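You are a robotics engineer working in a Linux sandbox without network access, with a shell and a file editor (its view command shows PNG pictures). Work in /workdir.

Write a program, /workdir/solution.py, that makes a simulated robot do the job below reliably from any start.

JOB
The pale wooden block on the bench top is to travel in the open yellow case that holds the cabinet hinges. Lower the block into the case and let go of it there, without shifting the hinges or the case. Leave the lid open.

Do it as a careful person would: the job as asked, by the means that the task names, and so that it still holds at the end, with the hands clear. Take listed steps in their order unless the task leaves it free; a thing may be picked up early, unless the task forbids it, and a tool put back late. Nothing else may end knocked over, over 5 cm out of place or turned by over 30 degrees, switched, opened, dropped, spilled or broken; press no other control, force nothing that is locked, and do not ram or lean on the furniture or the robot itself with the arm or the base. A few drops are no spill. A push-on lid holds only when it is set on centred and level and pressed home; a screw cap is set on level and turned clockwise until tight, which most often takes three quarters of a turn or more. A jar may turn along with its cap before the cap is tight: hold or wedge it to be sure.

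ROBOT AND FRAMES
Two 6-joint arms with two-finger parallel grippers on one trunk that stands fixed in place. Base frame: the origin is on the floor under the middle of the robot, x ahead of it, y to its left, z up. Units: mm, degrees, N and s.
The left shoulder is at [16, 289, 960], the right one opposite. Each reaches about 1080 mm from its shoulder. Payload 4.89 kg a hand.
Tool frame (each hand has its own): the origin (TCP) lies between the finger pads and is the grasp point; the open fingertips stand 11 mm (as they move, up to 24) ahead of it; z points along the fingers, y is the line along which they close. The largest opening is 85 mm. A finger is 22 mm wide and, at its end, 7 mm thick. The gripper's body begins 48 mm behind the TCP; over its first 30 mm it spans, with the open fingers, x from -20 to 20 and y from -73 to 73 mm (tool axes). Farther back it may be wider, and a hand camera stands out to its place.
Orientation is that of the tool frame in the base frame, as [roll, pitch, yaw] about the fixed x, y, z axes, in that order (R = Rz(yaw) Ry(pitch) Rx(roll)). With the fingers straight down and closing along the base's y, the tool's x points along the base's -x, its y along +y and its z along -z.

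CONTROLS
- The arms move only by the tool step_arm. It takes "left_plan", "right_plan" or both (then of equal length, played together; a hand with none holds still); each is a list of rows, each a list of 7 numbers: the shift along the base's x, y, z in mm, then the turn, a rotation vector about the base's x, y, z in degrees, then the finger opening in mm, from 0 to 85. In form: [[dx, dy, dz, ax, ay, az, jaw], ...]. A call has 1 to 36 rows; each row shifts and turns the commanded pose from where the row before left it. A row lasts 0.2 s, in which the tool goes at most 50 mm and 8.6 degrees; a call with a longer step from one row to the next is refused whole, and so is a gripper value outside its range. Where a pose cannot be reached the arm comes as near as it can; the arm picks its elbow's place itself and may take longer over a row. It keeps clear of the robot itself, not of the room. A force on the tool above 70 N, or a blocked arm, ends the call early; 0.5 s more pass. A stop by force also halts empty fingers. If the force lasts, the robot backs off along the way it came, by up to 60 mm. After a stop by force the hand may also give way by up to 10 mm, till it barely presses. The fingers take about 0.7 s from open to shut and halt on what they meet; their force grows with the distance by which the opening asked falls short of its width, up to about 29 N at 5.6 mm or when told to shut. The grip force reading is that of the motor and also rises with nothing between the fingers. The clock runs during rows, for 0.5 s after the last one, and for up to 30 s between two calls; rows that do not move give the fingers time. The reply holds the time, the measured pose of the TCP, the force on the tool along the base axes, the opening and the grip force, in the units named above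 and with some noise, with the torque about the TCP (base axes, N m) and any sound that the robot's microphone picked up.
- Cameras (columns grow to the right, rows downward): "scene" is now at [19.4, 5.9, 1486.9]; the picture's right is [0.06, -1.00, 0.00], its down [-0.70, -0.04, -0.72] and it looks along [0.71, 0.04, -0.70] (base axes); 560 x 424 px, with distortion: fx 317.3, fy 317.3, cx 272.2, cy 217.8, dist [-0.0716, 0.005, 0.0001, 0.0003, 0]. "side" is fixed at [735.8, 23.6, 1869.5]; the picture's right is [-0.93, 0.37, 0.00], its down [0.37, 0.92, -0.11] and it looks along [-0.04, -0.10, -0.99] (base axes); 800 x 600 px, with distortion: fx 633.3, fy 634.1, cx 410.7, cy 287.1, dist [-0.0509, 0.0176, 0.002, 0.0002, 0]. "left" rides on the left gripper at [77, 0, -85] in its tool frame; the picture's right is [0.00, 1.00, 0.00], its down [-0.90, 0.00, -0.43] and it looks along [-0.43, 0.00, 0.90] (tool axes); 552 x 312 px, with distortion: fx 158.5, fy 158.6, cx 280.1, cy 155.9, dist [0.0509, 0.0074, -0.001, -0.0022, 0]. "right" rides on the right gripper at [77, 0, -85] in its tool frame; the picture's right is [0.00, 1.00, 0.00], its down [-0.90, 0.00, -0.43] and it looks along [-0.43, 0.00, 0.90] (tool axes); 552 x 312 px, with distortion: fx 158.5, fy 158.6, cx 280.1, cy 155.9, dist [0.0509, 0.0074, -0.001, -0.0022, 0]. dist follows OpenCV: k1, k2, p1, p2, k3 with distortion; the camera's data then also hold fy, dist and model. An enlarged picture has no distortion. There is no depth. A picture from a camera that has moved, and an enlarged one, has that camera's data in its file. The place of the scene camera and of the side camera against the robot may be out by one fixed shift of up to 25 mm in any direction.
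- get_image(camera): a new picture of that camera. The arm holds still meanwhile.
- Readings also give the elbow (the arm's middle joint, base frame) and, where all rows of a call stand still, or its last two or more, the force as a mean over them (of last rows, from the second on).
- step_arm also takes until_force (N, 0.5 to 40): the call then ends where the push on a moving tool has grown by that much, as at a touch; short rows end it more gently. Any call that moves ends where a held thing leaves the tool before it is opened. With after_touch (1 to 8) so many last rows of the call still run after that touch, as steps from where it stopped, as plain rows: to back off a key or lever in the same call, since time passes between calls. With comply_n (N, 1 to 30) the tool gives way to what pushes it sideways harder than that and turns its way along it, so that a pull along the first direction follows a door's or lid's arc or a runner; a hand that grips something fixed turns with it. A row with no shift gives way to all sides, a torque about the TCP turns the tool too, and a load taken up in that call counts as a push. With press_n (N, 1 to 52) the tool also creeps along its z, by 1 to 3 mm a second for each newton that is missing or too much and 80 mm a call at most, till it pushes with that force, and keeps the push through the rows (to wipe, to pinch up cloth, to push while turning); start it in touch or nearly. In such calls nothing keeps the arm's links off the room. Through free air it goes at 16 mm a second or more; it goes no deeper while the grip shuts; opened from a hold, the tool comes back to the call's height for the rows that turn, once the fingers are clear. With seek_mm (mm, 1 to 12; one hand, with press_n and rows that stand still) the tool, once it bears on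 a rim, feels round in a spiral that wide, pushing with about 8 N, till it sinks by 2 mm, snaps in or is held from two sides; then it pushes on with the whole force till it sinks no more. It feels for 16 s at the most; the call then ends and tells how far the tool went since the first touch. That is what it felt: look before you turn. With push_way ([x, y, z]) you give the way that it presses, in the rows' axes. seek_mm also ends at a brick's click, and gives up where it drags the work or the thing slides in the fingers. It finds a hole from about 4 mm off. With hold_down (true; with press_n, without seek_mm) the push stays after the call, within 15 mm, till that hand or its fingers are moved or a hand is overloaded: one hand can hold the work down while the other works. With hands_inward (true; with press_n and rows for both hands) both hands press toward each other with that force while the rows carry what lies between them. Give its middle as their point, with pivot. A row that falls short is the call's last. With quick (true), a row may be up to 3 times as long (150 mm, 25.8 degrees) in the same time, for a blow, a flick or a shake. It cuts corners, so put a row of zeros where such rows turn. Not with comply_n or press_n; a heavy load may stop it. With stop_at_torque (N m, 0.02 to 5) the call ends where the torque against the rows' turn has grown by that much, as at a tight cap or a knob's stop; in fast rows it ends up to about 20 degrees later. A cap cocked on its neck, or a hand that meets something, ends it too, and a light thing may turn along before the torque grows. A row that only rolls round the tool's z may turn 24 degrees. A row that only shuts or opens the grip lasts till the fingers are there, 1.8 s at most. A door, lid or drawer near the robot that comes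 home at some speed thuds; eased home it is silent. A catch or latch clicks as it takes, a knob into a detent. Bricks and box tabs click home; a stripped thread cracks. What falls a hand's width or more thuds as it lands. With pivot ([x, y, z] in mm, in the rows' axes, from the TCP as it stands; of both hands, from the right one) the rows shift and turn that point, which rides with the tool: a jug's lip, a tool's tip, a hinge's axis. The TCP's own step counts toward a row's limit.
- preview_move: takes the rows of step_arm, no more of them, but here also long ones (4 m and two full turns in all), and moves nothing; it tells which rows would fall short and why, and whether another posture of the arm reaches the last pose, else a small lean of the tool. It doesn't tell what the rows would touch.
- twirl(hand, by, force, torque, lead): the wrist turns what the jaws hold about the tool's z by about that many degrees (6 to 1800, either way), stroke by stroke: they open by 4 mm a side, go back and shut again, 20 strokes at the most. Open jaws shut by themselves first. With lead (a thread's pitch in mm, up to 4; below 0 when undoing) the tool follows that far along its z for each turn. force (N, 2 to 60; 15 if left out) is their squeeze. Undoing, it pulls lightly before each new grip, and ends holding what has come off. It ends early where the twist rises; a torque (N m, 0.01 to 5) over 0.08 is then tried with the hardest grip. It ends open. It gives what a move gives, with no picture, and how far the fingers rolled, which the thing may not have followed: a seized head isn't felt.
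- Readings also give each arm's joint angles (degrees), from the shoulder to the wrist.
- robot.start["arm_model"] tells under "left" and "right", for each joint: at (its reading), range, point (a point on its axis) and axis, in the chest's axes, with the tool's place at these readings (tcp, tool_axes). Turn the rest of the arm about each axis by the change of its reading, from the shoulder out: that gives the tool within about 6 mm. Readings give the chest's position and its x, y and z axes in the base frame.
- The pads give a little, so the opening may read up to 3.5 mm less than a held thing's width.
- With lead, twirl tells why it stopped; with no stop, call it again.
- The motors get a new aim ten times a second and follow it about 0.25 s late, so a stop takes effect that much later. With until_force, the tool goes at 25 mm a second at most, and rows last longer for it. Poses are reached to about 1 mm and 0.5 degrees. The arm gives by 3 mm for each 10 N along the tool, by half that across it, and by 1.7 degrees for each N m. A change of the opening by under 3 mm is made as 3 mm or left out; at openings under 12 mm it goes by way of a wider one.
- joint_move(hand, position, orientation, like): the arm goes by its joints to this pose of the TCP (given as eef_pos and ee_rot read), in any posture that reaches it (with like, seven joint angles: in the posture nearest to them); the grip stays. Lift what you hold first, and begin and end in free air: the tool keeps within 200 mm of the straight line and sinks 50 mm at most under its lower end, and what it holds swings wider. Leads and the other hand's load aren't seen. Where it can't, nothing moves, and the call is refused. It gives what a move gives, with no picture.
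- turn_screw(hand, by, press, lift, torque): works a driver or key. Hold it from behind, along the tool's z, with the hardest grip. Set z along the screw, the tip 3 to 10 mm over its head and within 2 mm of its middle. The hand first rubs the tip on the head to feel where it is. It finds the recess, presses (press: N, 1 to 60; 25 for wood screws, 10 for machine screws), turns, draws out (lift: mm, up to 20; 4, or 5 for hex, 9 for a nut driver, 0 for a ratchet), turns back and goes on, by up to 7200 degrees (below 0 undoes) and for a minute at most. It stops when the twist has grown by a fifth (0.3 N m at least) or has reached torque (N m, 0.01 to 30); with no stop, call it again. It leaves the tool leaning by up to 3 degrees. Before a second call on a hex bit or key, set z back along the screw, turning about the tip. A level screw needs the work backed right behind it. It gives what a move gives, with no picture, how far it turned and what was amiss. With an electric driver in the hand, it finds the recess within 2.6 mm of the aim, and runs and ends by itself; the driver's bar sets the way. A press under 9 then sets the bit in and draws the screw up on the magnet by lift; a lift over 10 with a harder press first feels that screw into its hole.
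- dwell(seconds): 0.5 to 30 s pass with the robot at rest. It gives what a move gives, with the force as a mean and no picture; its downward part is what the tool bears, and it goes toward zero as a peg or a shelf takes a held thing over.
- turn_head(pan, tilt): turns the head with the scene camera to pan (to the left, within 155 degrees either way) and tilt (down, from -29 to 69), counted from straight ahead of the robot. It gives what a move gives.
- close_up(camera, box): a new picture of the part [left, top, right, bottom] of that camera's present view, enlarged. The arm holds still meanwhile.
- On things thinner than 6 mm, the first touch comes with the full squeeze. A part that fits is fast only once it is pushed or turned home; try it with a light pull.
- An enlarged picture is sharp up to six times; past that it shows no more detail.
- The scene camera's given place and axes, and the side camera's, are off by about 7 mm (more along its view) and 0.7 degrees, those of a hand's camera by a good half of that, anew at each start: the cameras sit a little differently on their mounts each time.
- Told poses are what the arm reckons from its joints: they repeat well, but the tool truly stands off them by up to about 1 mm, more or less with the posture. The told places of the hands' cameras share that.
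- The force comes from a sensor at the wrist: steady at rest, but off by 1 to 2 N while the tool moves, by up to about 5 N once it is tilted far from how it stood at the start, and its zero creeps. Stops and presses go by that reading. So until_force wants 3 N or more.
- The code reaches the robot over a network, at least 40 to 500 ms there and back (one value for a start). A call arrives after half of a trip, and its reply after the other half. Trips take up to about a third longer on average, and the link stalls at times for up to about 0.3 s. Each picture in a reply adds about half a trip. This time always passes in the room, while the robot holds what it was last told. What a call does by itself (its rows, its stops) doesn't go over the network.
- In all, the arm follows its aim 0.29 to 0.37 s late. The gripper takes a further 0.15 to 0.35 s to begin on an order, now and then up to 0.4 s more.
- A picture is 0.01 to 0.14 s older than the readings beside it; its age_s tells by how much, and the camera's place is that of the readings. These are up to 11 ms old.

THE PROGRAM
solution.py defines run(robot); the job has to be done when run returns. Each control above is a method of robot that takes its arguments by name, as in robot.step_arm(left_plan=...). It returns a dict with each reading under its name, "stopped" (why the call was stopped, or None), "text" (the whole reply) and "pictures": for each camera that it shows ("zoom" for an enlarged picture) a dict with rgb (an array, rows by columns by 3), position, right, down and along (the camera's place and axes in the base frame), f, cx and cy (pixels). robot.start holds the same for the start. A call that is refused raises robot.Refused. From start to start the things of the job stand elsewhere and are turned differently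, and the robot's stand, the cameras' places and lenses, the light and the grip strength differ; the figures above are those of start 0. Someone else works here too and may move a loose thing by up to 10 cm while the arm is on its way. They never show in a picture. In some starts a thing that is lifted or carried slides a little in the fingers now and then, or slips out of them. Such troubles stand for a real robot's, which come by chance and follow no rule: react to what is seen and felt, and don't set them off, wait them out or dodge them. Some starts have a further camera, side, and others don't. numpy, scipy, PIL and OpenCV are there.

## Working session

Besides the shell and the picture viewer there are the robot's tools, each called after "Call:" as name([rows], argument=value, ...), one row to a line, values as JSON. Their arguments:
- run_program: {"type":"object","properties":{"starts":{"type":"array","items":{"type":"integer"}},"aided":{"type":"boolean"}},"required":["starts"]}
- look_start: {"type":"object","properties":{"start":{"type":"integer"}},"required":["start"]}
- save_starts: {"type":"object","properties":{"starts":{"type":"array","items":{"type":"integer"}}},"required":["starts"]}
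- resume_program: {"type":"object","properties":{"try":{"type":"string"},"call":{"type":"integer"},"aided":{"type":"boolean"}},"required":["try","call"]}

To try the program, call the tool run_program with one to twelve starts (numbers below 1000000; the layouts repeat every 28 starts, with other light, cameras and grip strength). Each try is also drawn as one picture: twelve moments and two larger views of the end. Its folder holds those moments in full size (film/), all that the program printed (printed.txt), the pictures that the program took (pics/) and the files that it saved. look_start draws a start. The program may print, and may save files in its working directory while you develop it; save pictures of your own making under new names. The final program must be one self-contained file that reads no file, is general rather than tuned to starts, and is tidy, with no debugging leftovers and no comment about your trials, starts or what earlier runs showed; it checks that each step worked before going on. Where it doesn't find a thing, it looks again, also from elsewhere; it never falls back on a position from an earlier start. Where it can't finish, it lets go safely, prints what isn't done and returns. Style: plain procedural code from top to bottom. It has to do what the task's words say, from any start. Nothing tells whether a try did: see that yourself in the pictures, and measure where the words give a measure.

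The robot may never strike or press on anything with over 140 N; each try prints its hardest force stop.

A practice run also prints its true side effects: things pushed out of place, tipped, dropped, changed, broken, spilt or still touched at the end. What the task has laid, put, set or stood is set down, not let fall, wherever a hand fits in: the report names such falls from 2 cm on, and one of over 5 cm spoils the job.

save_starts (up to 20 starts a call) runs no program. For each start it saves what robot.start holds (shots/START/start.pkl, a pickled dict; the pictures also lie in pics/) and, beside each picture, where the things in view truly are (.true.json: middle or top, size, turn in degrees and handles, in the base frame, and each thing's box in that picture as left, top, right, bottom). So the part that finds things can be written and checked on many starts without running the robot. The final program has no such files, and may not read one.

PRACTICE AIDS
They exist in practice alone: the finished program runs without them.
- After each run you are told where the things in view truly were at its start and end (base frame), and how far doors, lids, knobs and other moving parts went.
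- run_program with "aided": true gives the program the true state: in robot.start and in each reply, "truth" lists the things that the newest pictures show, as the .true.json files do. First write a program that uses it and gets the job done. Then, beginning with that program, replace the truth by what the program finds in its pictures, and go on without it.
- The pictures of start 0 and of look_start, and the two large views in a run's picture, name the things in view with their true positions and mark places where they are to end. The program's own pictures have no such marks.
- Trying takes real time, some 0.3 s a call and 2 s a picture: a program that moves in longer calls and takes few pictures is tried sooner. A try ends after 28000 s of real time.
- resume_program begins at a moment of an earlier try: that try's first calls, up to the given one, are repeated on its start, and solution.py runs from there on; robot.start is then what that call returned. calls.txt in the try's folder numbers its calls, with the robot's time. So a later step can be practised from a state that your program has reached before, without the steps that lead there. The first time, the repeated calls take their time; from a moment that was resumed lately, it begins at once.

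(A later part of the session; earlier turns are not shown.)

View /tmp/a.png

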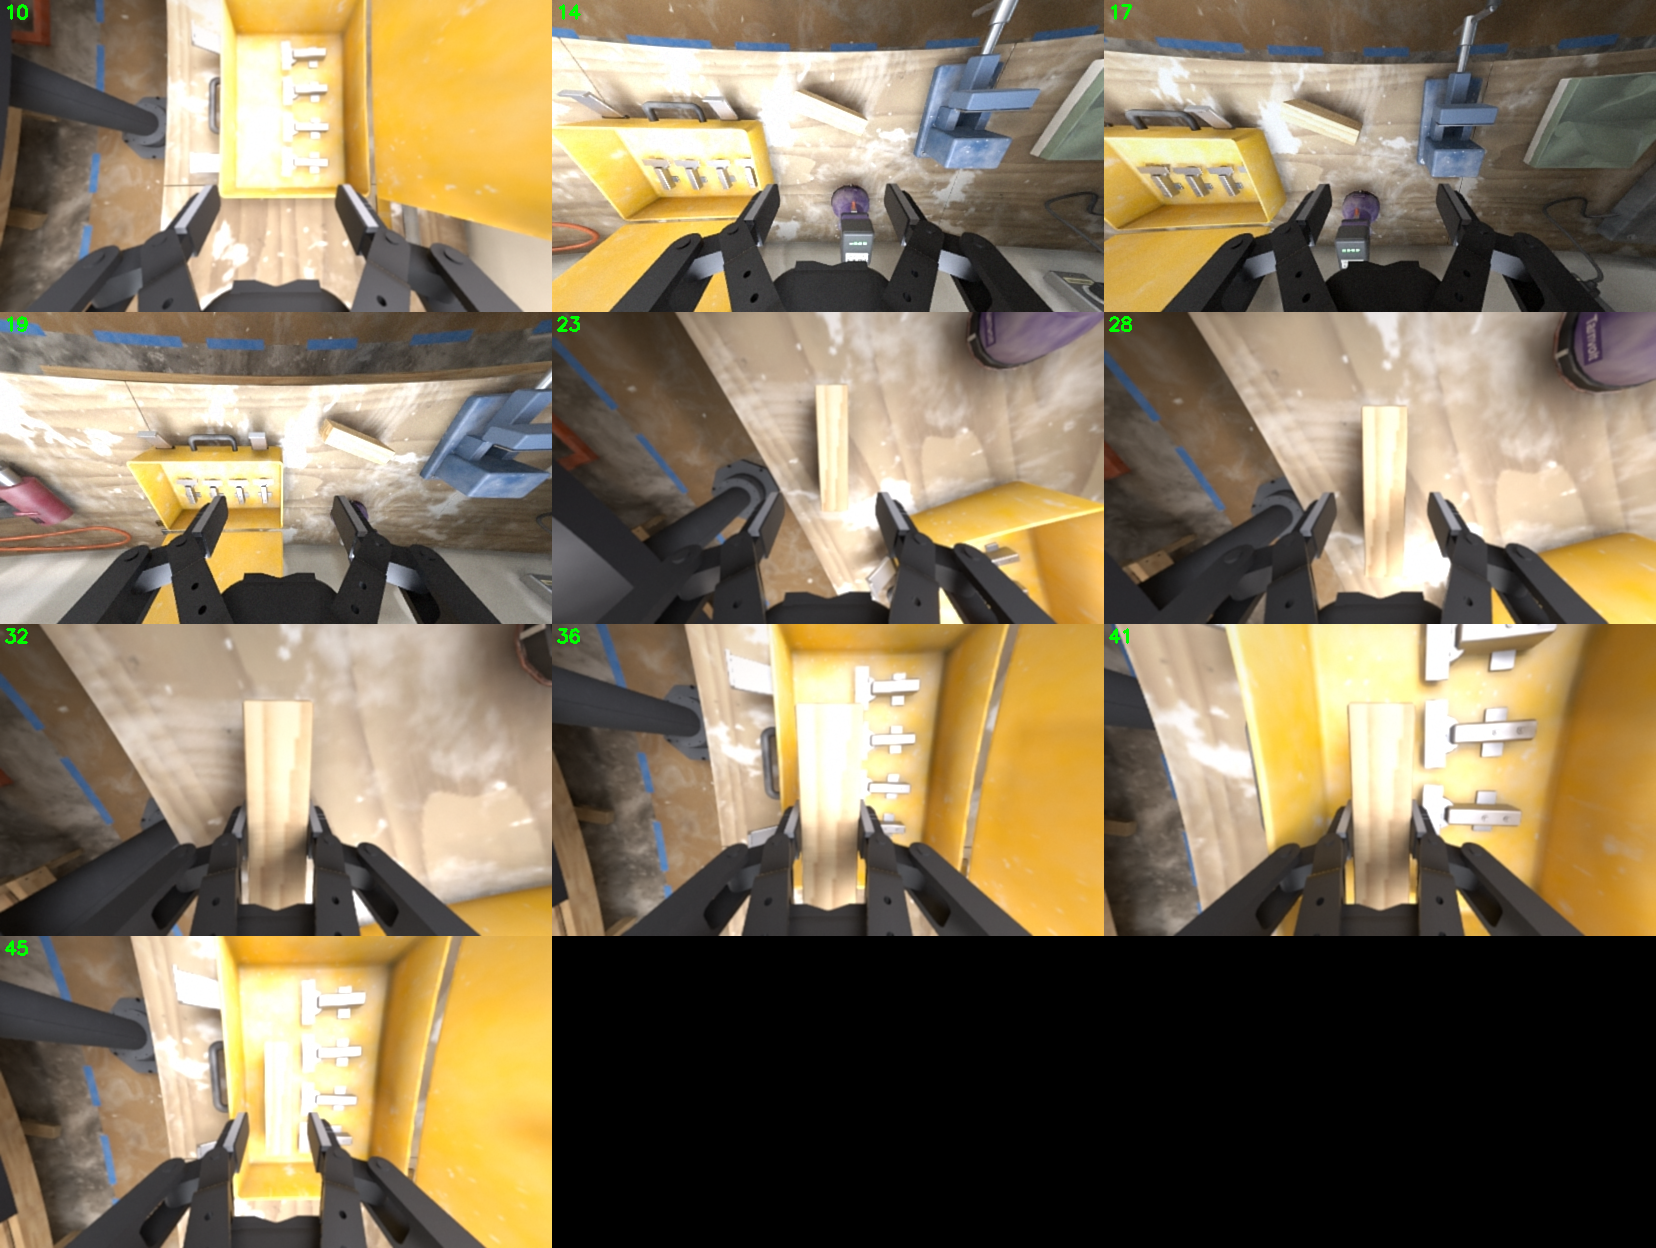

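Call:
run_program(starts=[2802,2803,2805,2806,2807,2810,2812,2819])

```text
start 2802: the program ran to its end; ended at 62 s after 28 calls; force stops 0; side effects: none; picture: runs/017_start2802/film.png
truly, at the start (base frame, mm): cleat block middle [868.0, 290.0, 915.0], turned 154.0 degrees; hinge case top [796.0, -250.0, 885.0], turned -90.0 degrees; hinge case left latch middle [640.0, -137.0, 930.0], turned to 60.0 degrees (shut 0.0, open 60.0); hinge case right latch middle [640.0, -363.0, 930.0], turned to 60.0 degrees (shut 0.0, open 60.0); hinge case middle [773.0, -250.0, 922.0], turned -90.0 degrees; vise handle middle [545.0, 450.0, 942.0], turned to 0.0 degrees (shut 0.0, open 2700.0); cabinet hinge middle [827.0, -211.0, 895.0], turned -88.0 degrees; hinge case lid middle [948.0, -250.0, 1084.0], turned to 100.0 degrees (shut 0.0, open 100.0); cabinet hinge middle [827.0, -290.0, 895.0], turned -91.0 degrees; cabinet hinge middle [824.0, -137.0, 895.0], turned -88.0 degrees; cabinet hinge middle [824.0, -362.0, 895.0], turned -92.0 degrees
truly, at the end (base frame, mm): cleat block middle [748.0, -221.0, 920.0], turned 90.0 degrees; hinge case top [796.0, -250.0, 885.0], turned -90.0 degrees; vise handle middle [545.0, 450.0, 942.0], turned to 0.0 degrees (shut 0.0, open 2700.0); vise jaw middle [678.0, 450.0, 953.0], slid to 0.0 (shut 0.0, open 45.0); hinge case right latch middle [640.0, -363.0, 930.0], turned to 60.0 degrees (shut 0.0, open 60.0)
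truly, parts that move: hinge case left latch turns from 0 (shut) to 60 (open) degrees: 60 at the start, 60 to 60 on the way, 60 at the end; hinge case right latch turns from 0 (shut) to 60 (open) degrees: 60 at the start, 60 to 60 on the way, 60 at the end; vise handle turns from 0 (shut) to 2700 (open) degrees: 0 at the start, 0 to 0 on the way, 0 at the end; hinge case lid turns from 0 (shut) to 100 (open) degrees: 100 at the start, 100 to 100 on the way, 100 at the end; vise jaw slides from 0 (shut) to 45 (open) mm: 0 at the start, 0 to 0 on the way, 0 at the end; palm sander switch turns from -24 (shut) to 24 (open) degrees: -24 at the start, -24 to -24 on the way, -24 at the end; sander pad turns from 0 (shut) to 360 (open) degrees: 0 at the start, 0 to 0 on the way, 0 at the end
Done: the block is in the case, beside the hinges.

start 2803: the program ran to its end; ended at 68 s after 28 calls; force stops 0; side effects: none; picture: runs/017_start2803/film.png
truly, at the start (base frame, mm): cleat block middle [924.0, 355.0, 915.0], turned 104.0 degrees; hinge case top [960.0, -33.0, 885.0], turned -90.0 degrees; hinge case right latch middle [804.0, -146.0, 930.0], turned to 60.0 degrees (shut 0.0, open 60.0)
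truly, at the end (base frame, mm): cleat block middle [913.0, -1.0, 920.0], turned 90.0 degrees; hinge case top [960.0, -33.0, 885.0], turned -90.0 degrees; vise handle middle [645.0, 550.0, 942.0], turned to 0.0 degrees (shut 0.0, open 2700.0)
truly, parts that move: hinge case right latch turns from 0 (shut) to 60 (open) degrees: 60 at the start, 60 to 60 on the way, 60 at the end; vise handle turns from 0 (shut) to 2700 (open) degrees: 0 at the start, 0 to 0 on the way, 0 at the end; hinge case left latch turns from 0 (shut) to 60 (open) degrees: 60 at the start, 60 to 60 on the way, 60 at the end; hinge case lid turns from 0 (shut) to 100 (open) degrees: 100 at the start, 100 to 100 on the way, 100 at the end; palm sander switch turns from -24 (shut) to 24 (open) degrees: -24 at the start, -24 to -24 on the way, -24 at the end; sander pad turns from 0 (shut) to 360 (open) degrees: 0 at the start, 0 to 0 on the way, 0 at the end; vise jaw slides from 0 (shut) to 45 (open) mm: 0 at the start, 0 to 0 on the way, 0 at the end
Done: the block is in the case, beside the hinges.

start 2805: the program ran to its end; ended at 114 s after 47 calls; force stops 0; side effects: none; picture: runs/017_start2805/film.png
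truly, at the start (base frame, mm): cleat block middle [933.0, 255.0, 915.0], turned -136.0 degrees; hinge case top [960.0, -110.0, 885.0], turned -90.0 degrees; hinge case right latch middle [804.0, -223.0, 930.0], turned to 60.0 degrees (shut 0.0, open 60.0)
truly, at the end (base frame, mm): cleat block middle [914.0, -139.0, 920.0], turned -90.0 degrees; hinge case top [960.0, -110.0, 885.0], turned -90.0 degrees; vise handle middle [645.0, 500.0, 942.0], turned to 0.0 degrees (shut 0.0, open 2700.0)
truly, parts that move: hinge case right latch turns from 0 (shut) to 60 (open) degrees: 60 at the start, 60 to 60 on the way, 60 at the end; vise handle turns from 0 (shut) to 2700 (open) degrees: 0 at the start, 0 to 0 on the way, 0 at the end; hinge case left latch turns from 0 (shut) to 60 (open) degrees: 60 at the start, 60 to 60 on the way, 60 at the end; hinge case lid turns from 0 (shut) to 100 (open) degrees: 100 at the start, 100 to 100 on the way, 100 at the end; sander pad turns from 0 (shut) to 360 (open) degrees: 0 at the start, 0 to 0 on the way, 0 at the end; palm sander switch turns from -24 (shut) to 24 (open) degrees: -24 at the start, -24 to -24 on the way, -24 at the end; vise jaw slides from 0 (shut) to 45 (open) mm: 0 at the start, 0 to 0 on the way, 0 at the end
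Done: the block is in the case, beside the hinges.

start 2806: the program ran to its end; ended at 78 s after 30 calls; force stops 0; side effects: none; picture: runs/017_start2806/film.png
truly, at the start (base frame, mm): cleat block middle [915.0, 323.0, 915.0], turned 87.0 degrees; hinge case top [910.0, -77.0, 885.0], turned -90.0 degrees; hinge case right latch middle [754.0, -190.0, 930.0], turned to 60.0 degrees (shut 0.0, open 60.0); hinge case left latch middle [754.0, 36.0, 930.0], turned to 60.0 degrees (shut 0.0, open 60.0)
truly, at the end (base frame, mm): cleat block middle [864.0, -48.0, 920.0], turned -90.0 degrees; hinge case top [910.0, -77.0, 885.0], turned -90.0 degrees; vise handle middle [595.0, 500.0, 942.0], turned to 0.0 degrees (shut 0.0, open 2700.0)
truly, parts that move: hinge case right latch turns from 0 (shut) to 60 (open) degrees: 60 at the start, 60 to 60 on the way, 60 at the end; hinge case left latch turns from 0 (shut) to 60 (open) degrees: 60 at the start, 60 to 60 on the way, 60 at the end; vise handle turns from 0 (shut) to 2700 (open) degrees: 0 at the start, 0 to 0 on the way, 0 at the end; hinge case lid turns from 0 (shut) to 100 (open) degrees: 100 at the start, 100 to 100 on the way, 100 at the end; palm sander switch turns from -24 (shut) to 24 (open) degrees: -24 at the start, -24 to -24 on the way, -24 at the end; sander pad turns from 0 (shut) to 360 (open) degrees: 0 at the start, 0 to 0 on the way, 0 at the end; vise jaw slides from 0 (shut) to 45 (open) mm: 0 at the start, 0 to 0 on the way, 0 at the end
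Done: the block is in the case, beside the hinges.

start 2807: the program ran to its end; ended at 61 s after 28 calls; force stops 0; side effects: none; picture: runs/017_start2807/film.png
truly, at the start (base frame, mm): cleat block middle [882.0, 267.0, 915.0], turned 83.0 degrees; hinge case top [874.0, -250.0, 885.0], turned -90.0 degrees; hinge case left latch middle [718.0, -137.0, 930.0], turned to 60.0 degrees (shut 0.0, open 60.0); vise handle middle [595.0, 450.0, 942.0], turned to 0.0 degrees (shut 0.0, open 2700.0)
truly, at the end (base frame, mm): cleat block middle [825.0, -221.0, 920.0], turned 90.0 degrees; hinge case top [874.0, -250.0, 885.0], turned -90.0 degrees; vise handle middle [595.0, 450.0, 942.0], turned to 0.0 degrees (shut 0.0, open 2700.0)
truly, parts that move: hinge case left latch turns from 0 (shut) to 60 (open) degrees: 60 at the start, 60 to 60 on the way, 60 at the end; vise handle turns from 0 (shut) to 2700 (open) degrees: 0 at the start, 0 to 0 on the way, 0 at the end; hinge case lid turns from 0 (shut) to 100 (open) degrees: 100 at the start, 100 to 100 on the way, 100 at the end; hinge case right latch turns from 0 (shut) to 60 (open) degrees: 60 at the start, 60 to 60 on the way, 60 at the end; sander pad turns from 0 (shut) to 360 (open) degrees: 0 at the start, 0 to 0 on the way, 0 at the end; vise jaw slides from 0 (shut) to 45 (open) mm: 0 at the start, 0 to 0 on the way, 0 at the end; palm sander switch turns from -24 (shut) to 24 (open) degrees: -24 at the start, -24 to -24 on the way, -24 at the end
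Done: the block is in the case, beside the hinges.

start 2810: the program ran to its end; ended at 74 s after 31 calls; force stops 0; side effects: none; picture: runs/017_start2810/film.png
truly, at the start (base frame, mm): cleat block middle [683.0, 361.0, 915.0], turned -108.0 degrees; hinge case top [858.0, -150.0, 885.0], turned -90.0 degrees; hinge case right latch middle [702.0, -263.0, 930.0], turned to 60.0 degrees (shut 0.0, open 60.0); hinge case left latch middle [702.0, -37.0, 930.0], turned to 60.0 degrees (shut 0.0, open 60.0); hinge case middle [835.0, -150.0, 922.0], turned -90.0 degrees
truly, at the end (base frame, mm): cleat block middle [801.0, -119.0, 920.0], turned 90.0 degrees; hinge case top [858.0, -150.0, 885.0], turned -90.0 degrees; vise handle middle [595.0, 550.0, 942.0], turned to 0.0 degrees (shut 0.0, open 2700.0)
truly, parts that move: hinge case right latch turns from 0 (shut) to 60 (open) degrees: 60 at the start, 60 to 60 on the way, 60 at the end; hinge case left latch turns from 0 (shut) to 60 (open) degrees: 60 at the start, 60 to 60 on the way, 60 at the end; vise handle turns from 0 (shut) to 2700 (open) degrees: 0 at the start, 0 to 0 on the way, 0 at the end; vise jaw slides from 0 (shut) to 45 (open) mm: 0 at the start, 0 to 0 on the way, 0 at the end; hinge case lid turns from 0 (shut) to 100 (open) degrees: 100 at the start, 100 to 100 on the way, 100 at the end; sander pad turns from 0 (shut) to 360 (open) degrees: 0 at the start, 0 to 0 on the way, 0 at the end; palm sander switch turns from -24 (shut) to 24 (open) degrees: -24 at the start, -24 to -24 on the way, -24 at the end
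Done: the block is in the case, beside the hinges.

start 2812: the program ran to its end; ended at 63 s after 28 calls; force stops 0; side effects: none; picture: runs/017_start2812/film.png
truly, at the start (base frame, mm): cleat block middle [836.0, 282.0, 915.0], turned 131.0 degrees; hinge case top [837.0, -200.0, 885.0], turned -90.0 degrees; hinge case right latch middle [681.0, -313.0, 930.0], turned to 60.0 degrees (shut 0.0, open 60.0); hinge case left latch middle [681.0, -87.0, 930.0], turned to 60.0 degrees (shut 0.0, open 60.0); hinge case middle [814.0, -200.0, 922.0], turned -90.0 degrees
truly, at the end (base frame, mm): cleat block middle [789.0, -169.0, 920.0], turned 90.0 degrees; hinge case top [837.0, -200.0, 885.0], turned -90.0 degrees; vise handle middle [595.0, 500.0, 942.0], turned to 0.0 degrees (shut 0.0, open 2700.0)
truly, parts that move: hinge case right latch turns from 0 (shut) to 60 (open) degrees: 60 at the start, 60 to 60 on the way, 60 at the end; hinge case left latch turns from 0 (shut) to 60 (open) degrees: 60 at the start, 60 to 60 on the way, 60 at the end; vise handle turns from 0 (shut) to 2700 (open) degrees: 0 at the start, 0 to 0 on the way, 0 at the end; hinge case lid turns from 0 (shut) to 100 (open) degrees: 100 at the start, 100 to 100 on the way, 100 at the end; sander pad turns from 0 (shut) to 360 (open) degrees: 0 at the start, 0 to 0 on the way, 0 at the end; vise jaw slides from 0 (shut) to 45 (open) mm: 0 at the start, 0 to 0 on the way, 0 at the end; palm sander switch turns from -24 (shut) to 24 (open) degrees: -24 at the start, -24 to -24 on the way, -24 at the end
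Done: the block is in the case, beside the hinges.

start 2819: the program ran to its end; ended at 70 s after 28 calls; force stops 0; side effects: none; picture: runs/017_start2819/film.png
truly, at the start (base frame, mm): cleat block middle [723.0, 306.0, 915.0], turned -37.0 degrees; hinge case top [802.0, -250.0, 885.0], turned -90.0 degrees; hinge case left latch middle [646.0, -137.0, 930.0], turned to 60.0 degrees (shut 0.0, open 60.0); hinge case right latch middle [646.0, -363.0, 930.0], turned to 60.0 degrees (shut 0.0, open 60.0); vise handle middle [595.0, 450.0, 942.0], turned to 0.0 degrees (shut 0.0, open 2700.0)
truly, at the end (base frame, mm): cleat block middle [752.0, -217.0, 920.0], turned 89.0 degrees; hinge case top [802.0, -250.0, 885.0], turned -90.0 degrees; vise handle middle [595.0, 450.0, 942.0], turned to 0.0 degrees (shut 0.0, open 2700.0); hinge case right latch middle [646.0, -363.0, 930.0], turned to 60.0 degrees (shut 0.0, open 60.0)
truly, parts that move: hinge case left latch turns from 0 (shut) to 60 (open) degrees: 60 at the start, 60 to 60 on the way, 60 at the end; hinge case right latch turns from 0 (shut) to 60 (open) degrees: 60 at the start, 60 to 60 on the way, 60 at the end; vise handle turns from 0 (shut) to 2700 (open) degrees: 0 at the start, 0 to 0 on the way, 0 at the end; hinge case lid turns from 0 (shut) to 100 (open) degrees: 100 at the start, 100 to 100 on the way, 100 at the end; palm sander switch turns from -24 (shut) to 24 (open) degrees: -24 at the start, -24 to -24 on the way, -24 at the end; sander pad turns from 0 (shut) to 360 (open) degrees: 0 at the start, 0 to 0 on the way, 0 at the end; vise jaw slides from 0 (shut) to 45 (open) mm: 0 at the start, 0 to 0 on the way, 0 at the end
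Done: the block is in the case, beside the hinges.
```

Call:
run_program(starts=[2820,2821,2822,2823,2824,2825,2826,2827])

```text
start 2820: the program ran to its end; ended at 163 s after 77 calls; force stops 0; side effects: none; picture: runs/018_start2820/film.png
truly, at the start (base frame, mm): cleat block middle [777.0, 294.0, 915.0], turned -141.0 degrees; hinge case top [860.0, -6.0, 885.0], turned -90.0 degrees; hinge case right latch middle [704.0, -119.0, 930.0], turned to 60.0 degrees (shut 0.0, open 60.0); hinge case left latch middle [704.0, 107.0, 930.0], turned to 60.0 degrees (shut 0.0, open 60.0)
truly, at the end (base frame, mm): cleat block middle [781.0, 239.0, 915.0], turned -180.0 degrees; hinge case top [860.0, -6.0, 885.0], turned -90.0 degrees; vise handle middle [545.0, 550.0, 942.0], turned to 0.0 degrees (shut 0.0, open 2700.0); vise jaw middle [678.0, 550.0, 953.0], slid to 0.0 (shut 0.0, open 45.0)
truly, parts that move: hinge case right latch turns from 0 (shut) to 60 (open) degrees: 60 at the start, 60 to 60 on the way, 60 at the end; hinge case left latch turns from 0 (shut) to 60 (open) degrees: 60 at the start, 60 to 60 on the way, 60 at the end; vise handle turns from 0 (shut) to 2700 (open) degrees: 0 at the start, 0 to 0 on the way, 0 at the end; vise jaw slides from 0 (shut) to 45 (open) mm: 0 at the start, 0 to 0 on the way, 0 at the end; hinge case lid turns from 0 (shut) to 100 (open) degrees: 100 at the start, 100 to 100 on the way, 100 at the end; palm sander switch turns from -24 (shut) to 24 (open) degrees: -24 at the start, -24 to -24 on the way, -24 at the end; sander pad turns from 0 (shut) to 360 (open) degrees: 0 at the start, 0 to 0 on the way, 0 at the end; nailer safety nose slides from 0 (shut) to 5 (open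) mm: -0 at the start, -0 to -0 on the way, -0 at the end
Not done: the block wasn't found on the bench, nor seen to stand in the case.

start 2821: the program ran to its end; ended at 63 s after 29 calls; force stops 0; side effects: none; picture: runs/018_start2821/film.png
truly, at the start (base frame, mm): cleat block middle [817.0, 259.0, 915.0], turned 66.0 degrees; hinge case top [910.0, -60.0, 885.0], turned -90.0 degrees; vise handle middle [595.0, 450.0, 942.0], turned to 0.0 degrees (shut 0.0, open 2700.0)
truly, at the end (base frame, mm): cleat block middle [862.0, -28.0, 920.0], turned 90.0 degrees; hinge case top [910.0, -60.0, 885.0], turned -90.0 degrees; vise handle middle [595.0, 450.0, 942.0], turned to 0.0 degrees (shut 0.0, open 2700.0)
truly, parts that move: vise handle turns from 0 (shut) to 2700 (open) degrees: 0 at the start, 0 to 0 on the way, 0 at the end; hinge case left latch turns from 0 (shut) to 60 (open) degrees: 60 at the start, 60 to 60 on the way, 60 at the end; hinge case lid turns from 0 (shut) to 100 (open) degrees: 100 at the start, 100 to 100 on the way, 100 at the end; palm sander switch turns from -24 (shut) to 24 (open) degrees: -24 at the start, -24 to -24 on the way, -24 at the end; hinge case right latch turns from 0 (shut) to 60 (open) degrees: 60 at the start, 60 to 60 on the way, 60 at the end; sander pad turns from 0 (shut) to 360 (open) degrees: 0 at the start, 0 to 0 on the way, 0 at the end; vise jaw slides from 0 (shut) to 45 (open) mm: 0 at the start, 0 to 0 on the way, 0 at the end
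Done: the block is in the case, beside the hinges.

start 2822: the program ran to its end; ended at 77 s after 28 calls; force stops 0; side effects: none; picture: runs/018_start2822/film.png
truly, at the start (base frame, mm): cleat block middle [709.0, 328.0, 915.0], turned 89.0 degrees; hinge case top [910.0, -135.0, 885.0], turned -90.0 degrees; vise handle middle [595.0, 500.0, 942.0], turned to 0.0 degrees (shut 0.0, open 2700.0); vise jaw middle [728.0, 500.0, 953.0], slid to 0.0 (shut 0.0, open 45.0); hinge case left latch middle [754.0, -22.0, 930.0], turned to 60.0 degrees (shut 0.0, open 60.0)
truly, at the end (base frame, mm): cleat block middle [862.0, -104.0, 920.0], turned -90.0 degrees; hinge case top [910.0, -135.0, 885.0], turned -90.0 degrees; vise handle middle [595.0, 500.0, 942.0], turned to 0.0 degrees (shut 0.0, open 2700.0)
truly, parts that move: vise handle turns from 0 (shut) to 2700 (open) degrees: 0 at the start, 0 to 0 on the way, 0 at the end; vise jaw slides from 0 (shut) to 45 (open) mm: 0 at the start, 0 to 0 on the way, 0 at the end; hinge case left latch turns from 0 (shut) to 60 (open) degrees: 60 at the start, 60 to 60 on the way, 60 at the end; hinge case lid turns from 0 (shut) to 100 (open) degrees: 100 at the start, 100 to 100 on the way, 100 at the end; palm sander switch turns from -24 (shut) to 24 (open) degrees: -24 at the start, -24 to -24 on the way, -24 at the end; hinge case right latch turns from 0 (shut) to 60 (open) degrees: 60 at the start, 60 to 60 on the way, 60 at the end; sander pad turns from 0 (shut) to 360 (open) degrees: 0 at the start, 0 to 0 on the way, 0 at the end
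Done: the block is in the case, beside the hinges.

start 2823: the program ran to its end; ended at 70 s after 28 calls; force stops 0; side effects: none; picture: runs/018_start2823/film.png
truly, at the start (base frame, mm): cleat block middle [1021.0, 256.0, 915.0], turned -10.0 degrees; hinge case top [910.0, -28.0, 885.0], turned -90.0 degrees; vise handle middle [595.0, 500.0, 942.0], turned to 0.0 degrees (shut 0.0, open 2700.0); vise jaw middle [728.0, 500.0, 953.0], slid to 0.0 (shut 0.0, open 45.0)
truly, at the end (base frame, mm): cleat block middle [855.0, -4.0, 920.0], turned -90.0 degrees; hinge case top [910.0, -28.0, 885.0], turned -90.0 degrees; vise handle middle [595.0, 500.0, 942.0], turned to 0.0 degrees (shut 0.0, open 2700.0)
truly, parts that move: vise handle turns from 0 (shut) to 2700 (open) degrees: 0 at the start, 0 to 0 on the way, 0 at the end; vise jaw slides from 0 (shut) to 45 (open) mm: 0 at the start, 0 to 0 on the way, 0 at the end; hinge case left latch turns from 0 (shut) to 60 (open) degrees: 60 at the start, 60 to 60 on the way, 60 at the end; hinge case lid turns from 0 (shut) to 100 (open) degrees: 100 at the start, 100 to 100 on the way, 100 at the end; palm sander switch turns from -24 (shut) to 24 (open) degrees: -24 at the start, -24 to -24 on the way, -24 at the end; hinge case right latch turns from 0 (shut) to 60 (open) degrees: 60 at the start, 60 to 60 on the way, 60 at the end; sander pad turns from 0 (shut) to 360 (open) degrees: 0 at the start, 0 to 0 on the way, 0 at the end
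Done: the block is in the case, beside the hinges.

start 2824: the program ran to its end; ended at 57 s after 28 calls; force stops 0; side effects: none; picture: runs/018_start2824/film.png
truly, at the start (base frame, mm): cleat block middle [656.0, 343.0, 915.0], turned -149.0 degrees; hinge case top [860.0, 24.0, 885.0], turned -90.0 degrees
truly, at the end (base frame, mm): cleat block middle [802.0, 55.0, 920.0], turned -90.0 degrees; hinge case top [860.0, 24.0, 885.0], turned -90.0 degrees; vise handle middle [545.0, 550.0, 942.0], turned to 0.0 degrees (shut 0.0, open 2700.0); vise jaw middle [678.0, 550.0, 953.0], slid to 0.0 (shut 0.0, open 45.0)
truly, parts that move: vise handle turns from 0 (shut) to 2700 (open) degrees: 0 at the start, 0 to 0 on the way, 0 at the end; vise jaw slides from 0 (shut) to 45 (open) mm: 0 at the start, 0 to 0 on the way, 0 at the end; hinge case left latch turns from 0 (shut) to 60 (open) degrees: 60 at the start, 60 to 60 on the way, 60 at the end; hinge case lid turns from 0 (shut) to 100 (open) degrees: 100 at the start, 100 to 100 on the way, 100 at the end; palm sander switch turns from -24 (shut) to 24 (open) degrees: -24 at the start, -24 to -24 on the way, -24 at the end; hinge case right latch turns from 0 (shut) to 60 (open) degrees: 60 at the start, 60 to 60 on the way, 60 at the end; sander pad turns from 0 (shut) to 360 (open) degrees: 0 at the start, 0 to 0 on the way, 0 at the end
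Done: the block is in the case, beside the hinges.

start 2825: the program ran to its end; ended at 71 s after 28 calls; force stops 0; side effects: none; picture: runs/018_start2825/film.png
truly, at the start (base frame, mm): cleat block middle [916.0, 371.0, 915.0], turned -98.0 degrees; hinge case top [960.0, -20.0, 885.0], turned -90.0 degrees; vise handle middle [645.0, 550.0, 942.0], turned to 0.0 degrees (shut 0.0, open 2700.0)
truly, at the end (base frame, mm): cleat block middle [911.0, 12.0, 920.0], turned 91.0 degrees; hinge case top [960.0, -20.0, 885.0], turned -90.0 degrees; vise handle middle [645.0, 550.0, 942.0], turned to 0.0 degrees (shut 0.0, open 2700.0)
truly, parts that move: vise handle turns from 0 (shut) to 2700 (open) degrees: 0 at the start, 0 to 0 on the way, 0 at the end; hinge case left latch turns from 0 (shut) to 60 (open) degrees: 60 at the start, 60 to 60 on the way, 60 at the end; hinge case lid turns from 0 (shut) to 100 (open) degrees: 100 at the start, 100 to 100 on the way, 100 at the end; hinge case right latch turns from 0 (shut) to 60 (open) degrees: 60 at the start, 60 to 60 on the way, 60 at the end; sander pad turns from 0 (shut) to 360 (open) degrees: 0 at the start, 0 to 0 on the way, 0 at the end; vise jaw slides from 0 (shut) to 45 (open) mm: 0 at the start, 0 to 0 on the way, 0 at the end; palm sander switch turns from -24 (shut) to 24 (open) degrees: -24 at the start, -24 to -24 on the way, -24 at the end
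Done: the block is in the case, beside the hinges.

start 2826: the program ran to its end; ended at 131 s after 50 calls; force stops 0; side effects: none; picture: runs/018_start2826/film.png
truly, at the start (base frame, mm): cleat block middle [953.0, 188.0, 915.0], turned -94.0 degrees; hinge case top [960.0, -199.0, 885.0], turned -90.0 degrees; vise handle middle [645.0, 450.0, 942.0], turned to 0.0 degrees (shut 0.0, open 2700.0); hinge case right latch middle [804.0, -312.0, 930.0], turned to 60.0 degrees (shut 0.0, open 60.0)
truly, at the end (base frame, mm): cleat block middle [911.0, -228.0, 920.0], turned 91.0 degrees; hinge case top [960.0, -199.0, 885.0], turned -90.0 degrees; vise handle middle [645.0, 450.0, 942.0], turned to 0.0 degrees (shut 0.0, open 2700.0)
truly, parts that move: vise handle turns from 0 (shut) to 2700 (open) degrees: 0 at the start, 0 to 0 on the way, 0 at the end; hinge case right latch turns from 0 (shut) to 60 (open) degrees: 60 at the start, 60 to 60 on the way, 60 at the end; hinge case lid turns from 0 (shut) to 100 (open) degrees: 100 at the start, 100 to 100 on the way, 100 at the end; hinge case left latch turns from 0 (shut) to 60 (open) degrees: 60 at the start, 60 to 60 on the way, 60 at the end; nailer safety nose slides from 0 (shut) to 5 (open) mm: -0 at the start, -0 to -0 on the way, -0 at the end; brad nailer trigger slides from 0 (shut) to 7 (open) mm: -0 at the start, -0 to -0 on the way, -0 at the end; vise jaw slides from 0 (shut) to 45 (open) mm: 0 at the start, 0 to 0 on the way, 0 at the end; palm sander switch turns from -24 (shut) to 24 (open) degrees: -24 at the start, -24 to -24 on the way, -24 at the end
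Done: the block is in the case, beside the hinges.

start 2827: the program ran to its end; ended at 65 s after 28 calls; force stops 0; side effects: none; picture: runs/018_start2827/film.png
truly, at the start (base frame, mm): cleat block middle [1001.0, 126.0, 915.0], turned -37.0 degrees; hinge case top [910.0, -130.0, 885.0], turned -90.0 degrees; vise handle middle [595.0, 500.0, 942.0], turned to 0.0 degrees (shut 0.0, open 2700.0); hinge case left latch middle [754.0, -17.0, 930.0], turned to 60.0 degrees (shut 0.0, open 60.0); hinge case right latch middle [754.0, -243.0, 930.0], turned to 60.0 degrees (shut 0.0, open 60.0); vise jaw middle [728.0, 500.0, 953.0], slid to 0.0 (shut 0.0, open 45.0)
truly, at the end (base frame, mm): cleat block middle [862.0, -100.0, 920.0], turned -90.0 degrees; hinge case top [910.0, -130.0, 885.0], turned -90.0 degrees; vise handle middle [595.0, 500.0, 942.0], turned to 0.0 degrees (shut 0.0, open 2700.0)
truly, parts that move: vise handle turns from 0 (shut) to 2700 (open) degrees: 0 at the start, 0 to 0 on the way, 0 at the end; hinge case left latch turns from 0 (shut) to 60 (open) degrees: 60 at the start, 60 to 60 on the way, 60 at the end; hinge case right latch turns from 0 (shut) to 60 (open) degrees: 60 at the start, 60 to 60 on the way, 60 at the end; vise jaw slides from 0 (shut) to 45 (open) mm: 0 at the start, 0 to 0 on the way, 0 at the end; hinge case lid turns from 0 (shut) to 100 (open) degrees: 100 at the start, 100 to 100 on the way, 100 at the end; sander pad turns from 0 (shut) to 360 (open) degrees: 0 at the start, 0 to 0 on the way, 0 at the end
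Done: the block is in the case, beside the hinges.
```

```bash
cd /workdir; md5sum solution.py dev/final_candidate.py; cat runs/018_start2820/calls.txt | cut -c1-160; cat runs/018_start2820/printed.txt; ls runs/018_start2820 runs/018_start2820/pics
```

```text
1d8d324f0bf6e373819be87ffd7f7933  solution.py
1d8d324f0bf6e373819be87ffd7f7933  dev/final_candidate.py
1 2.5 s step_arm
2 5.4 s step_arm
3 6.6 s turn_head
4 6.8 s get_image
5 7.1 s close_up
6 7.4 s close_up
7 12.5 s step_arm
8 12.6 s get_image
9 18.3 s step_arm
10 18.5 s get_image
11 22.0 s step_arm
12 22.2 s get_image
13 23.9 s step_arm
14 27.9 s step_arm
15 28.0 s get_image
16 32.3 s step_arm
17 34.8 s step_arm
18 35.0 s get_image
19 37.0 s step_arm
20 42.1 s step_arm
21 42.3 s get_image
22 46.9 s step_arm
23 47.1 s get_image
24 48.5 s step_arm
25 52.6 s step_arm
26 52.8 s get_image
27 54.6 s step_arm
28 57.3 s step_arm
29 60.8 s step_arm
30 61.9 s turn_head
31 62.1 s get_image
32 62.4 s close_up
33 62.6 s close_up
34 67.7 s step_arm
35 67.8 s get_image
36 72.7 s step_arm
37 72.9 s get_image
38 75.9 s step_arm
39 76.1 s get_image
40 77.8 s step_arm
41 81.8 s step_arm
42 81.9 s get_image
43 84.8 s step_arm
44 86.5 s step_arm
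45 86.7 s get_image
46 89.8 s step_arm
47 89.9 s get_image
48 92.1 s step_arm
49 92.3 s get_image
50 94.7 s step_arm
51 94.9 s get_image
52 98.6 s step_arm
53 98.8 s get_image
54 103.8 s step_arm
55 106.8 s step_arm
56 106.9 s get_image
57 112.5 s step_arm
58 112.7 s get_image
59 117.0 s step_arm
60 117.2 s get_image
61 121.2 s step_arm
62 124.3 s step_arm
63 124.5 s get_image
64 128.2 s step_arm
65 128.3 s get_image
66 133.4 s step_arm
67 136.5 s step_arm
68 136.7 s get_image
69 141.1 s step_arm
70 145.4 s step_arm
71 145.5 s get_image
72 148.8 s step_arm
73 148.9 s get_image
74 153.7 s step_arm
75 157.7 s step_arm
76 157.9 s get_image
77 163.2 s step_arm
Not done: the block wasn't found on the bench, nor seen to stand in the case.
runs/018_start2820:
calls.txt
film
film.png
pics
printed.txt
solution.py

runs/018_start2820/pics:
000_left.json
000_left.png
000_right.json
000_right.png
000_scene.json
000_scene.png
000_side.json
000_side.png
005_scene.json
005_scene.png
006_zoom.json
006_zoom.png
007_zoom.json
007_zoom.png
010_left.json
010_left.png
013_left.json
013_left.png
015_left.json
015_left.png
019_left.json
019_left.png
023_left.json
023_left.png
027_left.json
027_left.png
029_left.json
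029_left.png
033_left.json
033_left.png
040_scene.json
040_scene.png
041_zoom.json
041_zoom.png
042_zoom.json
042_zoom.png
045_left.json
045_left.png
048_left.json
048_left.png
050_left.json
050_left.png
054_left.json
054_left.png
058_left.json
058_left.png
060_left.json
060_left.png
063_left.json
063_left.png
065_left.json
065_left.png
068_left.json
068_left.png
072_right.json
072_right.png
075_right.json
075_right.png
077_right.json
077_right.png
081_left.json
081_left.png
084_left.json
084_left.png
088_right.json
088_right.png
092_left.json
092_left.png
094_left.json
094_left.png
098_right.json
098_right.png
```

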